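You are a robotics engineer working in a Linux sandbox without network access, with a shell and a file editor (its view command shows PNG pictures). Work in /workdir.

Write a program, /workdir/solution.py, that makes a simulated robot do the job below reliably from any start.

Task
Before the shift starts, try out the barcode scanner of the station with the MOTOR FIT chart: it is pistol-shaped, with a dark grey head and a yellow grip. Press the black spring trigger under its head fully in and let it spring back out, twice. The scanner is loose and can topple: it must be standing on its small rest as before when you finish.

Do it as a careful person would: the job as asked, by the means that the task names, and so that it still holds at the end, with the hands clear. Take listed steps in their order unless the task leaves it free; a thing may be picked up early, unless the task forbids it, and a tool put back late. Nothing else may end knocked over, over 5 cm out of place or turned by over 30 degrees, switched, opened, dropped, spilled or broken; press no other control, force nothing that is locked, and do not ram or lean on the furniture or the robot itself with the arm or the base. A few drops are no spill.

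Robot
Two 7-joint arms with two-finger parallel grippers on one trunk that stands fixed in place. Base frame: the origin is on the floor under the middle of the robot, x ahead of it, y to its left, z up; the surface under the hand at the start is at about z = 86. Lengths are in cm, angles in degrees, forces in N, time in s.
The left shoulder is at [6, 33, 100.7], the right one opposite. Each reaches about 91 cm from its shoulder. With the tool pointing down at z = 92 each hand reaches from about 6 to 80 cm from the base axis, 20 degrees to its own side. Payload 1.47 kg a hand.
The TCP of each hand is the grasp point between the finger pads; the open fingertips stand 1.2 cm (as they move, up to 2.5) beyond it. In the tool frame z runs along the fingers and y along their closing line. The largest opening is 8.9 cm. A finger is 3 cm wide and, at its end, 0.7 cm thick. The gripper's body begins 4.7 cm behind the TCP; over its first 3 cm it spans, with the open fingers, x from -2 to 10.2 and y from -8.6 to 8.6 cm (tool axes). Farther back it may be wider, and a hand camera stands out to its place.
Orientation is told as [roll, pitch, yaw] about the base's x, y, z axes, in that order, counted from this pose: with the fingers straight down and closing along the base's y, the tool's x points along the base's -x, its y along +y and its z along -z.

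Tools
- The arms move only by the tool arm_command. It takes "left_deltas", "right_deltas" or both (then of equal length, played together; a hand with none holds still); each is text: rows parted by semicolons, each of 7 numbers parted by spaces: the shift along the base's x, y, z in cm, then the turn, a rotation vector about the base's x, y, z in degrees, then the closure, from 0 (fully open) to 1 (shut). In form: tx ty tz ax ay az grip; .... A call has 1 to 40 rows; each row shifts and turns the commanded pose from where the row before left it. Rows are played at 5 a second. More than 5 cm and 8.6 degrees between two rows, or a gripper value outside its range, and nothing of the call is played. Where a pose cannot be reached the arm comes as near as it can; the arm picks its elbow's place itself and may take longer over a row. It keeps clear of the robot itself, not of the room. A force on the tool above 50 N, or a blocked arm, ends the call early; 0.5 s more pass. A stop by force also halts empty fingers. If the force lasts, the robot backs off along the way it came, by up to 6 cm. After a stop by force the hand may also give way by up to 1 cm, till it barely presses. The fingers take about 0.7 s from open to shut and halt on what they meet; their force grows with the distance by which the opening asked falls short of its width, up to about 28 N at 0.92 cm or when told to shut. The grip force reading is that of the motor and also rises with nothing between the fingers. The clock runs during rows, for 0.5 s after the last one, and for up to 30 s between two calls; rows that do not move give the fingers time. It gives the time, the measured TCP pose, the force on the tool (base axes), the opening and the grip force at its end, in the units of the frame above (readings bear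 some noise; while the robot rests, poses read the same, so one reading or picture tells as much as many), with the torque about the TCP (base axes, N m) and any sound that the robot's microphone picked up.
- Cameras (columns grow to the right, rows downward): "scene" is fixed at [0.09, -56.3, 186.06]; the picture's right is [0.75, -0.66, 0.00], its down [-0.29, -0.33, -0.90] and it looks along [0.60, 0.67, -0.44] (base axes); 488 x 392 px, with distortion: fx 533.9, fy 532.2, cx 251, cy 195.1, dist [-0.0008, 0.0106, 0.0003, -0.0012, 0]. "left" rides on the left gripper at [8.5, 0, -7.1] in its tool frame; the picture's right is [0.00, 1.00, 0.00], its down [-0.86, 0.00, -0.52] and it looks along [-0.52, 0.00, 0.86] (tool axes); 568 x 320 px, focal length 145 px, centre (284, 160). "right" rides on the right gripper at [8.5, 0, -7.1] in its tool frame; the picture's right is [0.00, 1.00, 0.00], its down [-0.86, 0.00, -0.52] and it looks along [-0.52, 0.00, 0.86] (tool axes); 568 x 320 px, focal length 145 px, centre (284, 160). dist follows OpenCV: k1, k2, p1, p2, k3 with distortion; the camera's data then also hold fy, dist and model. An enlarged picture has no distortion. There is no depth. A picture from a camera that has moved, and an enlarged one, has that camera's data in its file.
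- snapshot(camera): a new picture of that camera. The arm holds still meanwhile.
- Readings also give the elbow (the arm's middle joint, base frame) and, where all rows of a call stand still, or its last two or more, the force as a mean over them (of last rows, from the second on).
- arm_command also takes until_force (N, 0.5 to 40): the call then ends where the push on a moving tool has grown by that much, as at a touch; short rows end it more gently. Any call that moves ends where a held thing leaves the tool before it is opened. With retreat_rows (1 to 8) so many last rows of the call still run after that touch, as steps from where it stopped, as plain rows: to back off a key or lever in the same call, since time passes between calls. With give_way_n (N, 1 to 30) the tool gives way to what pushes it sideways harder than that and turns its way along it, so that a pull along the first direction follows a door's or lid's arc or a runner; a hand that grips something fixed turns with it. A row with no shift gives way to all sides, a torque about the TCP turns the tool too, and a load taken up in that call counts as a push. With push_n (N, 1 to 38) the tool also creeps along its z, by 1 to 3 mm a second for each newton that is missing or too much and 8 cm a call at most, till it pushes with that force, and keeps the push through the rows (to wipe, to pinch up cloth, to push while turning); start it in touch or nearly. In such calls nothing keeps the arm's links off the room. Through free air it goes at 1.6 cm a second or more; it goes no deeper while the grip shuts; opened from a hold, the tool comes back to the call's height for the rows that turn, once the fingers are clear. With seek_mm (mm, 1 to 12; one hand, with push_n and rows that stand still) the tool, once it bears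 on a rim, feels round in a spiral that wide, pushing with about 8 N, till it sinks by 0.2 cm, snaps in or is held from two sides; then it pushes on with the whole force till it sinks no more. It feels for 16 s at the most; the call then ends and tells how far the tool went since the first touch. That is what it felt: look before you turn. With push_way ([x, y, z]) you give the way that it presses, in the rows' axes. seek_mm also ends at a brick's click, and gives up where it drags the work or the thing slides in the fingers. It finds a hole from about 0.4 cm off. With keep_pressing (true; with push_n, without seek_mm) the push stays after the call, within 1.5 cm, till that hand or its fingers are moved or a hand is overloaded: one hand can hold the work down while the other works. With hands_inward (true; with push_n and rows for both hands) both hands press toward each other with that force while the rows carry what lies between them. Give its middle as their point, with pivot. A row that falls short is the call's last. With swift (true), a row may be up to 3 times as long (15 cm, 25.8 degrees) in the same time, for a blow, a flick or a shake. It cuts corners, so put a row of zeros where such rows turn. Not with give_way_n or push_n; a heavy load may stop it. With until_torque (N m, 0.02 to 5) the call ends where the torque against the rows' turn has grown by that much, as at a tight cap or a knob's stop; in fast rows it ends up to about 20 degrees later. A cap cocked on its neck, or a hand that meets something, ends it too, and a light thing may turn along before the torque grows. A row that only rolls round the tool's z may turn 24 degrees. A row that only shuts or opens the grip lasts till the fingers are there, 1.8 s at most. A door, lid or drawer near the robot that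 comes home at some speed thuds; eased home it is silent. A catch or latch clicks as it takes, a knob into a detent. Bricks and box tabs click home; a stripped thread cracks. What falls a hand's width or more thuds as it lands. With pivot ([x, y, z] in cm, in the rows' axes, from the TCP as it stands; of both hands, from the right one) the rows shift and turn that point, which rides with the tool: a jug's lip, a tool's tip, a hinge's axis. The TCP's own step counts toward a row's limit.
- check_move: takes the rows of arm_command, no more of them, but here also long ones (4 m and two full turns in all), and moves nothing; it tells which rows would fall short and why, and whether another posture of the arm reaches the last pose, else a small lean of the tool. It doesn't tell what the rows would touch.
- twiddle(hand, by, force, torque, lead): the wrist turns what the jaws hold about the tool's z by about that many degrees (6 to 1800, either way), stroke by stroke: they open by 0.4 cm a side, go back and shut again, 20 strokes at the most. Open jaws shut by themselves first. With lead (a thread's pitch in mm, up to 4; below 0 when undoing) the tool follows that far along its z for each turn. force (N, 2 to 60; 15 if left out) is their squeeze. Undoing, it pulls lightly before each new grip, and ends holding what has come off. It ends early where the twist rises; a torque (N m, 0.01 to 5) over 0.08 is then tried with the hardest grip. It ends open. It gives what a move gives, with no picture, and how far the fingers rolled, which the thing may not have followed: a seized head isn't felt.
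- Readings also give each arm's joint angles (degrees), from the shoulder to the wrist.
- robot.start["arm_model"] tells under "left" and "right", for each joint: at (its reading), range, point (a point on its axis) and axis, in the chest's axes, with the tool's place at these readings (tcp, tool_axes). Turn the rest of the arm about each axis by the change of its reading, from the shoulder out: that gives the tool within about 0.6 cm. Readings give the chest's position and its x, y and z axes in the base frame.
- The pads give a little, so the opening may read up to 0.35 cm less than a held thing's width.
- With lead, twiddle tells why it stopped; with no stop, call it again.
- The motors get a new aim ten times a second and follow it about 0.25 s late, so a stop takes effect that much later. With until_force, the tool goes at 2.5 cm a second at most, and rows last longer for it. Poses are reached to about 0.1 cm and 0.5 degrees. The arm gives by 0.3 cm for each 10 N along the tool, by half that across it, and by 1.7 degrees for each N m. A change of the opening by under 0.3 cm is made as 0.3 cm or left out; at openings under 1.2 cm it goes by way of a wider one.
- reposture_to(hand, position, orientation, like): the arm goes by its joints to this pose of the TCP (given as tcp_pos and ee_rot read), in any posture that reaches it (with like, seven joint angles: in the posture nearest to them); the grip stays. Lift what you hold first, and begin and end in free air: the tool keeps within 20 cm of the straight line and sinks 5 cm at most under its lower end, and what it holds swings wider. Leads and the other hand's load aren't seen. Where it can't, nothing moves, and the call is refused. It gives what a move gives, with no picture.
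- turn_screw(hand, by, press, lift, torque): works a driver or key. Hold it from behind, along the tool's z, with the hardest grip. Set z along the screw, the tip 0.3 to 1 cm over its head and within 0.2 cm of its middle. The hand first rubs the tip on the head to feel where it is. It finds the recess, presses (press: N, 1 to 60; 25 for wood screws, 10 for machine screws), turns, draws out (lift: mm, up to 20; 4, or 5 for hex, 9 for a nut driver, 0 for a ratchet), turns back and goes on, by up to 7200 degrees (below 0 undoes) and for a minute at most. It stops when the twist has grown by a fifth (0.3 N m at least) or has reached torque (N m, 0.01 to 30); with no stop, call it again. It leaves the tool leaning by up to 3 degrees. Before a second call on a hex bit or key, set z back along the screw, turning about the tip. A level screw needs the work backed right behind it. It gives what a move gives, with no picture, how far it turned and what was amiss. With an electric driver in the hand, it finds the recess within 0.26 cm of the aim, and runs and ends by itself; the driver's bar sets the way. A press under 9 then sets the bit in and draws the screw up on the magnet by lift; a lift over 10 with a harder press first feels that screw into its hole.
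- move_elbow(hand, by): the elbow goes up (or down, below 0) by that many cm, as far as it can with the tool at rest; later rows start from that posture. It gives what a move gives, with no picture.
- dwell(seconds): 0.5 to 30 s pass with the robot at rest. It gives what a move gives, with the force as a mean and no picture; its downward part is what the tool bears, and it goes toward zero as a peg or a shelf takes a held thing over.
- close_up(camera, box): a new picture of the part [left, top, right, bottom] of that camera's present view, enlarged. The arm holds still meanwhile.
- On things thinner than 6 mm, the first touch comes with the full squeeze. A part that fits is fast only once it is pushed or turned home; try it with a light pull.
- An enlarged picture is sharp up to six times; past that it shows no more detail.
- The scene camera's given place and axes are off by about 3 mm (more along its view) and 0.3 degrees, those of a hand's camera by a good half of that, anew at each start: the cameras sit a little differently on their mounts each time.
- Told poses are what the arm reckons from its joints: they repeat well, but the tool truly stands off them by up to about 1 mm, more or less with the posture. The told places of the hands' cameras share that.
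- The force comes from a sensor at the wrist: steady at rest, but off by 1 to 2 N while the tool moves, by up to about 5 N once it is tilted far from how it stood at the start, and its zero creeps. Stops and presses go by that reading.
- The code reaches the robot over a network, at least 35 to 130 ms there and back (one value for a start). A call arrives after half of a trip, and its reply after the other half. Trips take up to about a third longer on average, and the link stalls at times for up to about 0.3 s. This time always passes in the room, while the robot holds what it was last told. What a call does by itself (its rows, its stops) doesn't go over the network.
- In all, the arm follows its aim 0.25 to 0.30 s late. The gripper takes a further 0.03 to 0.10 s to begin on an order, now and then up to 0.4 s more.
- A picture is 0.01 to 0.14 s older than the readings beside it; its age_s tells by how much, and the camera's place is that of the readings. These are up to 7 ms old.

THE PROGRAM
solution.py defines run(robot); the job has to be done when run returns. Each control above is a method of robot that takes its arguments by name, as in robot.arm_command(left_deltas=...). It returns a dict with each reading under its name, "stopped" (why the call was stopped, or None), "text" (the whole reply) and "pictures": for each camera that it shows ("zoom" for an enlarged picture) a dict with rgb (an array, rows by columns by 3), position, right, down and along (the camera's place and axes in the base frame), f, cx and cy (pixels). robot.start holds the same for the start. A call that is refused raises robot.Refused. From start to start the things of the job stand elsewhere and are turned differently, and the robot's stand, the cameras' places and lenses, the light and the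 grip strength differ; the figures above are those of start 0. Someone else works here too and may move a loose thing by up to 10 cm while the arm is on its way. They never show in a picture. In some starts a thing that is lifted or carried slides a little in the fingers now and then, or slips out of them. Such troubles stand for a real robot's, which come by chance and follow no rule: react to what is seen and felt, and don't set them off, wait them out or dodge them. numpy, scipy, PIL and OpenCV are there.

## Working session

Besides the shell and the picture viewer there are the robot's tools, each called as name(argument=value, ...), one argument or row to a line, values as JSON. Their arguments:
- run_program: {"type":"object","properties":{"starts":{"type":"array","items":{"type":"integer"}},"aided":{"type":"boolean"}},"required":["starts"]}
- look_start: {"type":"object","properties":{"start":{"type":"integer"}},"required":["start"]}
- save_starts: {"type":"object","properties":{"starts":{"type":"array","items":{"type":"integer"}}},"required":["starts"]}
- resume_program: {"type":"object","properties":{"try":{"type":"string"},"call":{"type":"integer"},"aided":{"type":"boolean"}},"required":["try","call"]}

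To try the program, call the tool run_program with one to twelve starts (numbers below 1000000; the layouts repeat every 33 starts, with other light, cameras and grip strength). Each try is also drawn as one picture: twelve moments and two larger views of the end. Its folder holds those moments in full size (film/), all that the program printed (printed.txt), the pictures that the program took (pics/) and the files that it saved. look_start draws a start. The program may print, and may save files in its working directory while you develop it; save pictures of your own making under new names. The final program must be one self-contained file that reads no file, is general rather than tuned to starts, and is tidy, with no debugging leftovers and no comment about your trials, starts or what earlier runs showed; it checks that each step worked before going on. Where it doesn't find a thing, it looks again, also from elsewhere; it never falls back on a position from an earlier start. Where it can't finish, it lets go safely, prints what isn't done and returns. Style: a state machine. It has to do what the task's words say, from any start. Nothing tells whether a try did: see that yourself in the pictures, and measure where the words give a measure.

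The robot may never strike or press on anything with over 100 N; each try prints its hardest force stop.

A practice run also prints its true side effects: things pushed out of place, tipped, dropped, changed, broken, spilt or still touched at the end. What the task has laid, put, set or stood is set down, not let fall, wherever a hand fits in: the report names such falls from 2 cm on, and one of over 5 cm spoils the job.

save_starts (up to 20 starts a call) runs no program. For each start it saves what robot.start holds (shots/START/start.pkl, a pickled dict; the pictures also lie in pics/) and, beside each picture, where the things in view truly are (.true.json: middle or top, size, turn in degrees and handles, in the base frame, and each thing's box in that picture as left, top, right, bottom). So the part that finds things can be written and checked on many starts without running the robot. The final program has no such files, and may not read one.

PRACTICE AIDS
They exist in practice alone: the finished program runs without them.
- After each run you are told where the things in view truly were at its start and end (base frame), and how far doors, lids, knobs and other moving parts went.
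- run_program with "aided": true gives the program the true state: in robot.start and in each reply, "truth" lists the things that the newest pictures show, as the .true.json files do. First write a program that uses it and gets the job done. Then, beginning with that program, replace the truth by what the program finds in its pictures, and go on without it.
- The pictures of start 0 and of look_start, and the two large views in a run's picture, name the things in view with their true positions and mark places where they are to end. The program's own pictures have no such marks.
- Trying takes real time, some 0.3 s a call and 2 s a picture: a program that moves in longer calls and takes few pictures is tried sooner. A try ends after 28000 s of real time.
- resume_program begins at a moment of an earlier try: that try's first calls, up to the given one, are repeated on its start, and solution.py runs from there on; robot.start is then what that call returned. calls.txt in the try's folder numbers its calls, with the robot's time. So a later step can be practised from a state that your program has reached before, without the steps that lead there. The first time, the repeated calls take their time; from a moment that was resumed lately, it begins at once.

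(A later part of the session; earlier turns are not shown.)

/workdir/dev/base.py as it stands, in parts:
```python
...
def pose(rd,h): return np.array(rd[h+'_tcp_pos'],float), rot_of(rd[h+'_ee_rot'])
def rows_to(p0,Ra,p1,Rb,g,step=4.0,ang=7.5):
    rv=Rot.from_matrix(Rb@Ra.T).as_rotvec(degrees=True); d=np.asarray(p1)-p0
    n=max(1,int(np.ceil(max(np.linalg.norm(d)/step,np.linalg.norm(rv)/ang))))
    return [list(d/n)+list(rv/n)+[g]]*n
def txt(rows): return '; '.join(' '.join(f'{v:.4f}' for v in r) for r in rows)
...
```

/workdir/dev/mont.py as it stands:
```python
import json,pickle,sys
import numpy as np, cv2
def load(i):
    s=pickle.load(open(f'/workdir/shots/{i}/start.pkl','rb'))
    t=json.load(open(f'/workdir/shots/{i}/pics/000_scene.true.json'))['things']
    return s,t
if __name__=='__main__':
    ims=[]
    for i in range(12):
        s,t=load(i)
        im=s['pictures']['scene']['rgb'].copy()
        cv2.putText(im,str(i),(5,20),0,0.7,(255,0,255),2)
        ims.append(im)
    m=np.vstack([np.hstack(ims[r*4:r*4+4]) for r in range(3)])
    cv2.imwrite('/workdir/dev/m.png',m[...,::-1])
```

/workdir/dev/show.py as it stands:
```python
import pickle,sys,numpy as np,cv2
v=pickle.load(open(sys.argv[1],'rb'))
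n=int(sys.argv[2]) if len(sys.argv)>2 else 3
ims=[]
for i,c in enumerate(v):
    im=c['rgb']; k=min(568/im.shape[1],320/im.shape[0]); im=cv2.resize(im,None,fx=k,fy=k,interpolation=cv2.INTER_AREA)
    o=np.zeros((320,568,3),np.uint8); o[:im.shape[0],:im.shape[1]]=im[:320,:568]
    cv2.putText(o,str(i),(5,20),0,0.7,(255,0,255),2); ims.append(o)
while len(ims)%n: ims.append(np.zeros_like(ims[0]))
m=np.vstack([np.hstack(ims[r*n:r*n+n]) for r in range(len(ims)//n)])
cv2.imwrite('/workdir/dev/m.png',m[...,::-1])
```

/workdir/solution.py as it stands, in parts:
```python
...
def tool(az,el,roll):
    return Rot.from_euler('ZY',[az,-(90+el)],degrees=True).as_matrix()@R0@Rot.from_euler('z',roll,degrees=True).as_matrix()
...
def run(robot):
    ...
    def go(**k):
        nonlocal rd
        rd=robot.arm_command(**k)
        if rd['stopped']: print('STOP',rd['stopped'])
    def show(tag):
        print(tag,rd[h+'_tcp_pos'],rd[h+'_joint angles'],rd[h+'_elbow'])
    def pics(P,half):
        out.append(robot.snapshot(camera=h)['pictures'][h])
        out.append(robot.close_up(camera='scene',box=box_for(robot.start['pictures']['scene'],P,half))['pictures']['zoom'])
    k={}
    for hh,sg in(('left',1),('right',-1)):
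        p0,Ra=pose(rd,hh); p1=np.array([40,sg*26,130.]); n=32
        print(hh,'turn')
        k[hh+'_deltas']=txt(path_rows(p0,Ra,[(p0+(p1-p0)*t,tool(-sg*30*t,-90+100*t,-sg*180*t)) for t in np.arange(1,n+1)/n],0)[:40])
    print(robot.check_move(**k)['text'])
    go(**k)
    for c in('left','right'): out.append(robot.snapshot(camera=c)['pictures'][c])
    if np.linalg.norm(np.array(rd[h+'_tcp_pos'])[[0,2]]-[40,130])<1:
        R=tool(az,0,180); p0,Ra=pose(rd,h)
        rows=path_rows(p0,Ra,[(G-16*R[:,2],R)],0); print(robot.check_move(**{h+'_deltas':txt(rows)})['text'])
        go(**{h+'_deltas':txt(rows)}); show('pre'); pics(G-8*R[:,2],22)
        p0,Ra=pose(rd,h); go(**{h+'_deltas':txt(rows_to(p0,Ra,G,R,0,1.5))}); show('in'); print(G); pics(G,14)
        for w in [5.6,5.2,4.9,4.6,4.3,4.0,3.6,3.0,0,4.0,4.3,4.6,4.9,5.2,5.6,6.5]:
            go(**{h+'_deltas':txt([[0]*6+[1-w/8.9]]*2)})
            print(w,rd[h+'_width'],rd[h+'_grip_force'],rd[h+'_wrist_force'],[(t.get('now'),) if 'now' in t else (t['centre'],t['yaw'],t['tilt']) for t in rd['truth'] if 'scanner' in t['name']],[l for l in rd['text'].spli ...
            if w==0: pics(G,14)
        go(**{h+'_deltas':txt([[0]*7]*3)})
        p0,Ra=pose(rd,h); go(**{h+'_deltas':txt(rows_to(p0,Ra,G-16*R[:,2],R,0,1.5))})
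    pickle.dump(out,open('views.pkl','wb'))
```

run_program(
  starts=[0,32],
  aided=true,
)

```text
start 0: the program ran to its end; ended at 36 s after 31 calls; force stops 0; side effects: none; picture: runs/008_start0/film.png
truly, at the start (base frame, cm): motor station scanner trigger middle [68.1, -10.3, 136.1], slid to -0.0 (shut 0.0, open 0.4); barcode scanner middle [68.3, -10.8, 134.6], turned 25.0 degrees; parts crate middle [70.2, -29.2, 118.0], turned -90.0 degrees; pump cover middle [70.6, -25.5, 113.0], turned -90.0 degrees; rusty valve with a torn seal middle [51.0, 21.0, 88.1], turned -60.0 degrees; actuator housing middle [56.0, 33.0, 88.5], turned -88.0 degrees; non-return valve middle [53.4, 14.2, 88.5], turned 17.0 degrees; pump cover middle [76.1, -32.9, 115.5], turned -90.0 degrees; pump cover middle [76.1, -25.5, 115.5], turned -90.0 degrees
truly, at the end (base frame, cm): motor station scanner trigger middle [68.0, -10.0, 136.1], slid to -0.0 (shut 0.0, open 0.4); barcode scanner middle [68.3, -10.6, 134.6], turned 25.0 degrees; parts crate middle [70.2, -29.2, 118.0], turned -90.0 degrees; pump cover middle [65.2, -25.5, 110.4], turned -90.0 degrees; pump cover middle [70.6, -25.5, 113.0], turned -90.0 degrees; pump cover middle [76.1, -25.5, 115.5], turned -90.0 degrees; pump cover middle [70.6, -32.9, 113.0], turned -90.0 degrees; pump cover middle [76.1, -32.9, 115.5], turned -90.0 degrees; front instruction leaf middle [76.2, -21.4, 166.0], turned to 0.0 degrees (shut 0.0, open 95.0); middle instruction leaf middle [77.1, -23.1, 166.0], turned to 0.0 degrees (shut 0.0, open 91.0); back instruction leaf middle [78.0, -24.7, 166.0], turned to 0.0 degrees (shut 0.0, open 87.0); rusty valve with a torn seal middle [51.0, 21.0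, 88.1], turned -60.0 degrees; motor station emergency stop middle [73.9, 34.3, 156.7], slid to -0.0 (shut 0.0, open 0.8); motor station nutrunner middle [91.7, 5.0, 143.9], slid to -0.0 (shut 0.0, open 21.0)
truly, parts that move: motor station scanner trigger slides from 0 (shut) to 4 (open) mm: -0 at the start, -0 to 4 on the way, -0 at the end; motor station emergency stop slides from 0 (shut) to 8 (open) mm: -0 at the start, -0 to -0 on the way, -0 at the end; front instruction leaf turns from 0 (shut) to 95 (open) degrees: 0 at the start, 0 to 0 on the way, 0 at the end; middle instruction leaf turns from 0 (shut) to 91 (open) degrees: 0 at the start, 0 to 0 on the way, 0 at the end; back instruction leaf turns from 0 (shut) to 87 (open) degrees: 0 at the start, 0 to 0 on the way, 0 at the end; motor station nutrunner slides from 0 (shut) to 210 (open) mm: -0 at the start, -0 to -0 on the way, -0 at the end; motor station clamp arm turns from -2 (shut) to 70 (open) degrees: 66.4 at the start, 66.4 to 66.4 on the way, 66.4 at the end
left turn
right turn
every row is in reach
every row is in reach
pre [52.79, -15.26, 135.31] [37.9, -30.2, -10.6, 133.3, 15.9, -14.4, -21.0] [-1.5, -40.1, 128.59]
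in [67.24, -8.66, 135.46] [131.0, -5.7, -107.1, 104.1, -3.4, -15.8, -2.5] [12.71, -33.1, 129.71]
[ 67.26458526  -8.57954592 135.4       ]
5.6 5.6 0.1 [-0.9, 0.8, 0.2] [(-0.0,), ([68.3, -10.8, 134.6], 25.0, 0)] []
5.2 5.2 0.1 [-1.0, 0.8, 0.2] [(-0.0,), ([68.3, -10.8, 134.6], 25.0, 0)] []
4.9 4.88 0.3 [-0.8, 0.6, 0.2] [(-0.0,), ([68.3, -10.8, 134.6], 25.0, 0)] []
STOP stopped in row 2 (right hand): the held thing left the tool; the commanded pose is now the measured one
4.6 4.8 4.9 [-0.9, 0.9, 0.3] [(0.01,), ([68.3, -10.7, 134.6], 25.0, 0)] ['heard: click']
STOP stopped in row 2 (right hand): the held thing left the tool; the commanded pose is now the measured one
4.3 4.45 13.2 [-1.2, 1.2, 0.1] [(0.37,), ([68.4, -10.8, 134.6], 25.0, 0)] ['heard: click, click']
4.0 4.39 15.5 [-0.5, 1.1, 0.4] [(0.4,), ([68.4, -10.8, 134.6], 25.0, 0)] []
3.6 4.39 21.2 [-0.6, 1.0, 0.4] [(0.4,), ([68.4, -10.8, 134.6], 25.0, 0)] []
3.0 4.39 27.2 [-0.6, 0.8, 0.2] [(0.4,), ([68.4, -10.8, 134.6], 25.0, 0)] []
0 4.39 27.2 [-0.5, 0.8, 0.2] [(0.4,), ([68.4, -10.8, 134.6], 25.0, 0)] []
4.0 4.39 17.1 [-0.7, 0.7, 0.1] [(0.4,), ([68.4, -10.8, 134.6], 25.0, 0)] []
4.3 4.39 22.4 [-1.1, 0.6, 0.0] [(0.4,), ([68.4, -10.7, 134.6], 25.0, 0)] ['heard: click']
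4.6 4.84 0.1 [-0.8, 1.1, 0.1] [(-0.0,), ([68.3, -10.6, 134.6], 25.0, 0)] ['heard: click']
4.9 4.76 5.1 [-0.9, 1.0, 0.4] [(0.0,), ([68.3, -10.6, 134.6], 25.0, 0)] []
5.2 5.24 0.1 [-0.7, 0.9, 0.2] [(-0.0,), ([68.3, -10.6, 134.6], 25.0, 0)] []
5.6 5.6 0.0 [-0.8, 0.9, 0.3] [(-0.0,), ([68.3, -10.6, 134.6], 25.0, 0)] []
6.5 6.53 0.1 [-0.8, 0.8, 0.3] [(-0.0,), ([68.3, -10.6, 134.6], 25.0, 0)] []

start 32: the program ran to its end; ended at 38 s after 31 calls; force stops 0; side effects: none; picture: runs/008_start32/film.png
truly, at the start (base frame, cm): motor station scanner trigger middle [71.4, -0.1, 136.1], slid to -0.0 (shut 0.0, open 0.4); barcode scanner middle [72.0, -0.2, 134.6], turned 79.0 degrees; rusty valve with a torn seal middle [51.0, 31.0, 88.1], turned -60.0 degrees; non-return valve middle [53.4, 24.2, 88.5], turned 17.0 degrees; parts crate middle [70.2, -19.2, 118.0], turned -90.0 degrees; non-return valve middle [53.4, 20.6, 88.5], turned -4.0 degrees; non-return valve middle [57.0, 24.2, 88.5], turned -169.0 degrees; non-return valve middle [53.4, 17.0, 88.5], turned 33.0 degrees; non-return valve middle [57.0, 20.6, 88.5], turned -21.0 degrees; actuator housing middle [56.0, 43.0, 88.5], turned -88.0 degrees; non-return valve middle [57.0, 17.0, 88.5], turned -36.0 degrees; non-return valve middle [60.6, 24.2, 88.5], turned -44.0 degrees
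truly, at the end (base frame, cm): motor station scanner trigger middle [71.2, 0.1, 136.1], slid to -0.0 (shut 0.0, open 0.4); barcode scanner middle [71.7, 0.0, 134.6], turned 79.0 degrees; parts crate middle [70.2, -19.2, 118.0], turned -90.0 degrees; pump cover middle [76.1, -15.5, 115.5], turned -90.0 degrees; front instruction leaf middle [76.2, -11.4, 166.0], turned to 0.0 degrees (shut 0.0, open 95.0); middle instruction leaf middle [77.1, -13.1, 166.0], turned to 0.0 degrees (shut 0.0, open 91.0); back instruction leaf middle [78.0, -14.7, 166.0], turned to 0.0 degrees (shut 0.0, open 87.0); motor station nutrunner middle [91.7, 15.0, 143.9], slid to -0.0 (shut 0.0, open 21.0); rusty valve with a torn seal middle [51.0, 31.0, 88.1], turned -60.0 degrees; non-return valve middle [53.4, 24.2, 88.5], turned 17.0 degrees; non-return valve middle [53.4, 20.6, 88.5], turned -4.0 degrees; motor station toggle clamp middle [83.7, -11.0, 95.4], turned to 70.0 degrees (shut 0.0, open 70.0); motor station start button middle [65.6, -13.5, 91.6], slid to -0.0 (shut 0.0, open 0.4); non-return valve middle [53.4, 17.0, 88.5], turned 33.0 degrees
truly, parts that move: motor station scanner trigger slides from 0 (shut) to 4 (open) mm: -0 at the start, -0 to 4 on the way, -0 at the end; front instruction leaf turns from 0 (shut) to 95 (open) degrees: 0 at the start, 0 to 0 on the way, 0 at the end; middle instruction leaf turns from 0 (shut) to 91 (open) degrees: 0 at the start, 0 to 0 on the way, 0 at the end; back instruction leaf turns from 0 (shut) to 87 (open) degrees: 0 at the start, 0 to 0 on the way, 0 at the end; motor station nutrunner slides from 0 (shut) to 210 (open) mm: -0 at the start, -0 to -0 on the way, -0 at the end; motor station toggle clamp turns from 0 (shut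) to 70 (open) degrees: 70 at the start, 70 to 70 on the way, 70 at the end; motor station start button slides from 0 (shut) to 4 (open) mm: -0 at the start, -0 to -0 on the way, -0 at the end
left turn
right turn
every row is in reach
every row is in reach
pre [66.5, -15.47, 135.58] [130.9, -64.7, -70.2, 73.9, -1.4, 50.2, -57.5] [26.6, -49.2, 114.8]
in [69.61, 0.22, 135.37] [156.3, -60.6, -80.8, 59.8, -4.5, 41.0, -56.0] [31.1, -38.4, 115.79]
[ 69.5950134    0.26748204 135.4       ]
5.6 5.59 0.1 [0.4, 0.1, -0.2] [(-0.0,), ([72.0, -0.2, 134.6], 79.0, 0)] []
5.2 5.21 0.1 [0.4, 0.0, -0.1] [(-0.0,), ([72.0, -0.2, 134.6], 79.0, 0)] []
4.9 4.87 0.0 [1.0, -0.4, 0.2] [(-0.0,), ([71.9, -0.2, 134.6], 79.0, 0)] []
STOP stopped in row 2 (right hand): the held thing left the tool; the commanded pose is now the measured one
4.6 4.73 7.9 [0.0, -0.1, -0.3] [(0.08,), ([71.8, 0.0, 134.6], 79.0, 0)] ['heard: click']
STOP stopped in row 2 (right hand): the held thing left the tool; the commanded pose is now the measured one
4.3 4.56 12.0 [0.0, 0.1, -0.4] [(0.25,), ([71.9, 0.0, 134.6], 79.0, 0)] ['heard: click, click, click']
4.0 4.37 17.6 [-0.1, -0.2, -0.3] [(0.4,), ([72.0, 0.0, 134.6], 79.0, 0)] []
3.6 4.37 18.0 [0.8, 0.4, 0.0] [(0.4,), ([72.0, 0.0, 134.6], 79.0, 0)] []
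3.0 4.37 25.1 [0.1, 0.2, -0.3] [(0.4,), ([72.0, 0.0, 134.6], 79.0, 0)] []
0 4.37 24.6 [0.5, -0.2, 0.0] [(0.4,), ([72.0, 0.0, 134.6], 79.0, 0)] []
4.0 4.37 24.4 [0.4, 0.3, -0.1] [(0.4,), ([72.0, 0.0, 134.6], 79.0, 0)] []
4.3 4.37 18.2 [0.4, 0.3, 0.0] [(0.4,), ([72.0, 0.0, 134.6], 79.0, 0)] ['heard: click']
4.6 4.92 0.1 [0.7, 0.2, -0.1] [(-0.0,), ([71.7, 0.0, 134.6], 79.0, 0)] ['heard: click, click']
4.9 4.75 2.7 [0.3, 0.1, -0.5] [(-0.0,), ([71.7, 0.0, 134.6], 79.0, 0)] []
5.2 5.23 0.0 [0.4, 0.2, -0.3] [(-0.0,), ([71.7, 0.0, 134.6], 79.0, 0)] []
5.6 5.64 0.1 [0.5, 0.2, -0.3] [(-0.0,), ([71.7, 0.0, 134.6], 79.0, 0)] []
6.5 6.43 0.0 [0.5, 0.2, -0.3] [(-0.0,), ([71.7, 0.0, 134.6], 79.0, 0)] []
```

```bash
cd /workdir; python3 - <<'E'
import pickle
a=pickle.load(open('runs/008_start0/views.pkl','rb')); b=pickle.load(open('runs/008_start32/views.pkl','rb'))
pickle.dump([a[1],a[2],a[4],a[6],a[7],b[3],b[2],b[4],b[7]],open('dev/v.pkl','wb'))
E
python3 dev/show.py dev/v.pkl
```

```text
(no output)
```

View /workdir/dev/m.png

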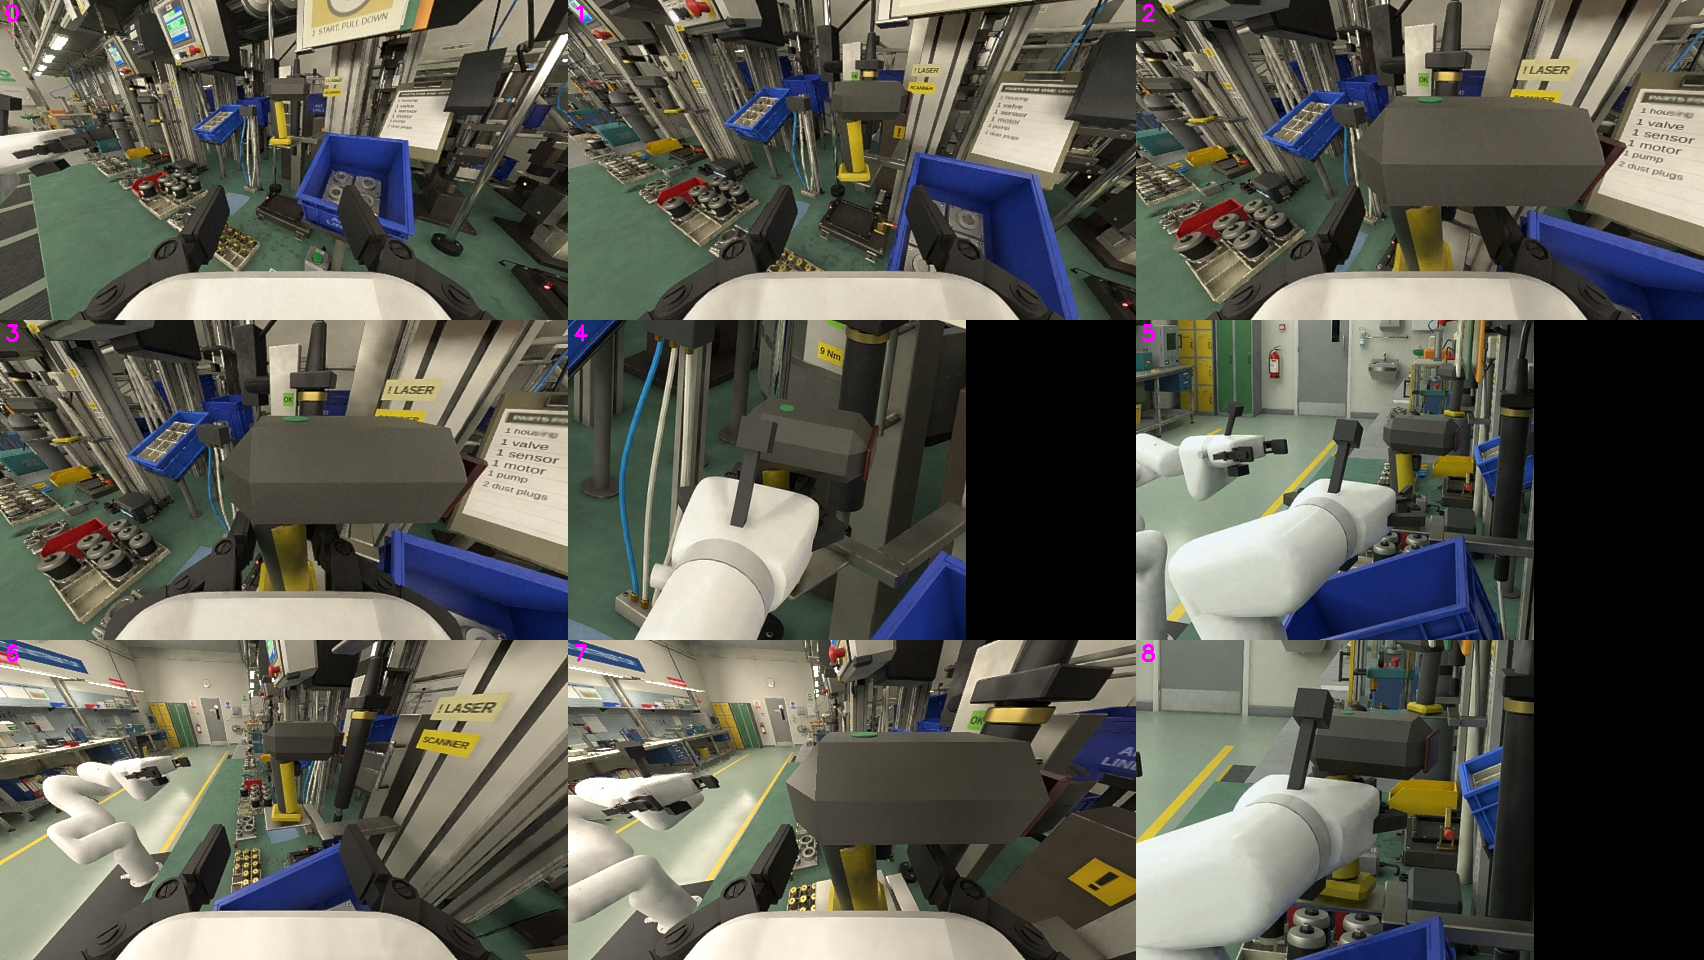

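```bash
cd /workdir/dev; cat > mount.py <<'E'
from mont import *
from base import *
rows=[];ims=[]
for i in range(33):
    s,t=load(i)
    for h in('left','right'):
        c=s['pictures'][h]; p,R=pose(s,h)
        g=cv2.GaussianBlur(c['rgb'].astype(np.float32).mean(2),(0,0),1)
        band=g[285:318]
        gx=np.abs(np.gradient(band,axis=1))
        sc=sum(np.convolve(r,r) for r in gx); k=int(2*c['cx'])-1; j=np.argmax(sc[k-60:k+61])+k-60
        top=np.argmax(np.gradient(g[250:300,230:340].mean(1)))+250
        rows.append([*(R.T@(c['position']-p)),(j-k)/2,top,c['f'],c['cx'],c['cy']])
rows=np.array(rows); np.set_printoptions(suppress=True,linewidth=150)
print(rows[:8].round(2)); print('mean',rows.mean(0).round(2),'\nstd',rows.std(0).round(2),'\nmin',rows.min(0).round(2),'\nmax',rows.max(0).round(2))
print(np.corrcoef(rows[:,1],rows[:,3])[0,1])
E
python3 mount.py
cd /workdir; python3 - <<'E'
s=open('solution.py').read()
a=s.index("        p0,Ra=pose(rd,h); go(**{h+'_deltas':txt(rows_to(p0,Ra,G,R,0,1.5))})")
s=s[:a]+'''        p0,Ra=pose(rd,h); go(**{h+'_deltas':txt(rows_to(p0,Ra,G,R,0,1.5))}); show('in')
        for off,turn in [([0,0,0],0),([0,0,0],0),([0,.5,0],0),([0,-.5,0],0),([.6,0,.7],0),([-.8,0,-.7],0),([0,0,0],6)]:
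            T=[t for t in rd['truth'] if t['name']=='barcode scanner'][0]; y=T['yaw']
            G=np.array(T['centre'][:2]+[135.4])+2.45*np.array([-np.sin(np.radians(y)),np.cos(np.radians(y)),0])
            p0,Ra=pose(rd,h); Rb=tool(az+turn,0,180); go(**{h+'_deltas':txt(rows_to(p0,Ra,G+R@off,Rb,1-6.5/8.9,.5,3))})
            print('offset',off,turn)
            for w in [0,6.5]:
                go(**{h+'_deltas':txt([[0]*6+[1-w/8.9]]*3)})
                print(' ',w,rd[h+'_width'],rd[h+'_grip_force'],[t.get('now') if 'now' in t else (t['centre'],t['yaw'],t['tilt']) for t in rd['truth'] if 'scanner' in t['name']],rd.get('heard'))
        go(**{h+'_deltas':txt([[0]*7]*3)})
        p0,Ra=pose(rd,h); go(**{h+'_deltas':txt(rows_to(p0,Ra,G-16*R[:,2],R,0,1.5))})
'''
s=s.replace("; pics(G-8*R[:,2],22)","").replace("print(hh,'turn')","pass")
open('solution.py','w').write(s)
E
```

```text
[[  8.5   -0.06  -6.99   5.5  277.   144.7  284.   160.  ]
 [  8.55   0.08  -7.12  -1.   271.   144.7  284.   160.  ]
 [  8.57   0.01  -7.    -3.5  272.   144.7  284.   160.  ]
 [  8.46  -0.01  -7.11  -1.   285.   144.7  284.   160.  ]
 [  8.56   0.03  -6.95  -2.5  270.   144.7  284.   160.  ]
 [  8.5   -0.07  -7.1   -0.5  272.   144.7  284.   160.  ]
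 [  8.51   0.05  -7.     6.   271.   144.7  284.   160.  ]
 [  8.51  -0.07  -7.12  -6.   283.   144.7  284.   160.  ]]
mean [  8.51  -0.    -7.05   0.14 270.58 144.7  284.   160.  ] 
std [0.04 0.05 0.07 3.19 5.71 0.   0.   0.  ] 
min [  8.44  -0.1   -7.14  -7.   256.   144.7  284.   160.  ] 
max [  8.6    0.09  -6.93   7.5  285.   144.7  284.   160.  ]
0.13576639849247668
```

run_program(
  starts=[30],
  aided=true,
)

```text
start 30: the program ran to its end; ended at 48 s after 30 calls; force stops 0; side effects: none; picture: runs/009_start30/film.png
truly, at the start (base frame, cm): motor station scanner trigger middle [64.7, -15.6, 136.1], slid to -0.0 (shut 0.0, open 0.4); barcode scanner middle [65.3, -15.6, 134.6], turned 97.0 degrees; parts crate middle [65.2, -34.2, 118.0], turned -90.0 degrees; actuator housing middle [51.0, 28.0, 88.5], turned -88.0 degrees; rusty valve with a torn seal middle [46.0, 16.0, 88.1], turned -60.0 degrees; pump motor middle [57.2, 46.1, 92.7], turned -81.0 degrees; motor station start button middle [60.6, -28.5, 91.6], slid to -0.0 (shut 0.0, open 0.4); job card middle [50.0, -22.0, 86.0], turned -85.0 degrees; pump motor middle [57.2, 54.0, 92.7], turned -82.0 degrees; non-return valve middle [48.4, 9.2, 88.5], turned 17.0 degrees; pump motor middle [49.1, 62.0, 92.7], turned -77.0 degrees
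truly, at the end (base frame, cm): motor station scanner trigger middle [63.8, -15.9, 136.1], slid to -0.0 (shut 0.0, open 0.4); barcode scanner middle [64.4, -15.9, 134.6], turned 96.0 degrees; motor station nutrunner middle [86.7, 0.0, 143.9], slid to -0.0 (shut 0.0, open 21.0); parts crate middle [65.2, -34.2, 118.0], turned -90.0 degrees; pump cover middle [65.6, -37.9, 113.0], turned -90.0 degrees; pump cover middle [71.1, -30.5, 115.5], turned -90.0 degrees; pump cover middle [71.1, -37.9, 115.5], turned -90.0 degrees; motor station emergency stop middle [68.9, 29.3, 156.7], slid to -0.0 (shut 0.0, open 0.8); front instruction leaf middle [71.2, -26.4, 166.0], turned to 0.0 degrees (shut 0.0, open 95.0); middle instruction leaf middle [72.1, -28.1, 166.0], turned to 0.0 degrees (shut 0.0, open 91.0); back instruction leaf middle [73.0, -29.8, 166.0], turned to 0.0 degrees (shut 0.0, open 87.0)
truly, parts that move: motor station scanner trigger slides from 0 (shut) to 4 (open) mm: -0 at the start, -0 to 4 on the way, -0 at the end; motor station start button slides from 0 (shut) to 4 (open) mm: -0 at the start, -0 to -0 on the way, -0 at the end; motor station emergency stop slides from 0 (shut) to 8 (open) mm: -0 at the start, -0 to -0 on the way, -0 at the end; motor station mode switch turns from 0 (shut) to 90 (open) degrees: 0 at the start, 0 to 0 on the way, 0 at the end; motor station nutrunner slides from 0 (shut) to 210 (open) mm: -0 at the start, -0 to -0 on the way, -0 at the end; front instruction leaf turns from 0 (shut) to 95 (open) degrees: 0 at the start, 0 to 0 on the way, 0 at the end; middle instruction leaf turns from 0 (shut) to 91 (open) degrees: 0 at the start, 0 to 0 on the way, 0 at the end; back instruction leaf turns from 0 (shut) to 87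 (open) degrees: 0 at the start, 0 to 0 on the way, 0 at the end
every row is in reach
every row is in reach
pre [60.83, 0.02, 135.59] [149.3, -78.7, -57.2, 82.6, -40.1, 40.9, -33.7] [32.5, 43.61, 109.2]
in [63.0, -15.84, 135.26] [175.4, -66.1, -75.4, 57.0, -29.0, 34.0, -41.9] [32.58, 30.02, 113.82]
offset [0, 0, 0] 0
  0 4.4 27.6 [0.4, ([65.4, -15.7, 134.6], 97.0, 0)] click
  6.5 6.48 0.0 [-0.0, ([65.1, -15.7, 134.6], 97.0, 0)] None
offset [0, 0, 0] 0
  0 4.35 28.0 [0.4, ([65.2, -15.7, 134.6], 96.0, 0)] click
  6.5 6.44 0.1 [-0.0, ([65.0, -15.7, 134.6], 96.0, 0)] None
offset [0, 0.5, 0] 0
  0 4.4 27.6 [0.4, ([64.7, -15.9, 134.7], 96.0, 0)] click
  6.5 6.48 0.0 [-0.0, ([64.5, -15.9, 134.6], 96.0, 0)] None
offset [0, -0.5, 0] 0
  0 4.35 27.9 [0.4, ([65.1, -15.9, 134.6], 97.0, 1)] click
  6.5 6.53 0.1 [-0.0, ([64.8, -15.9, 134.6], 97.0, 0)] None
offset [0.6, 0, 0.7] 0
  0 4.44 27.8 [0.4, ([64.9, -16.0, 134.6], 97.0, 0)] click
  6.5 6.53 0.1 [-0.0, ([64.7, -15.9, 134.6], 97.0, 0)] None
offset [-0.8, 0, -0.7] 0
  0 4.28 27.7 [0.4, ([64.8, -15.9, 134.7], 96.0, 0)] click
  6.5 6.48 0.2 [-0.0, ([64.5, -15.8, 134.6], 96.0, 0)] None
offset [0, 0, 0] 6
  0 4.4 27.6 [0.4, ([64.6, -15.9, 134.6], 96.0, 0)] click
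  6.5 6.48 0.0 [-0.0, ([64.4, -15.9, 134.6], 96.0, 0)] None
```

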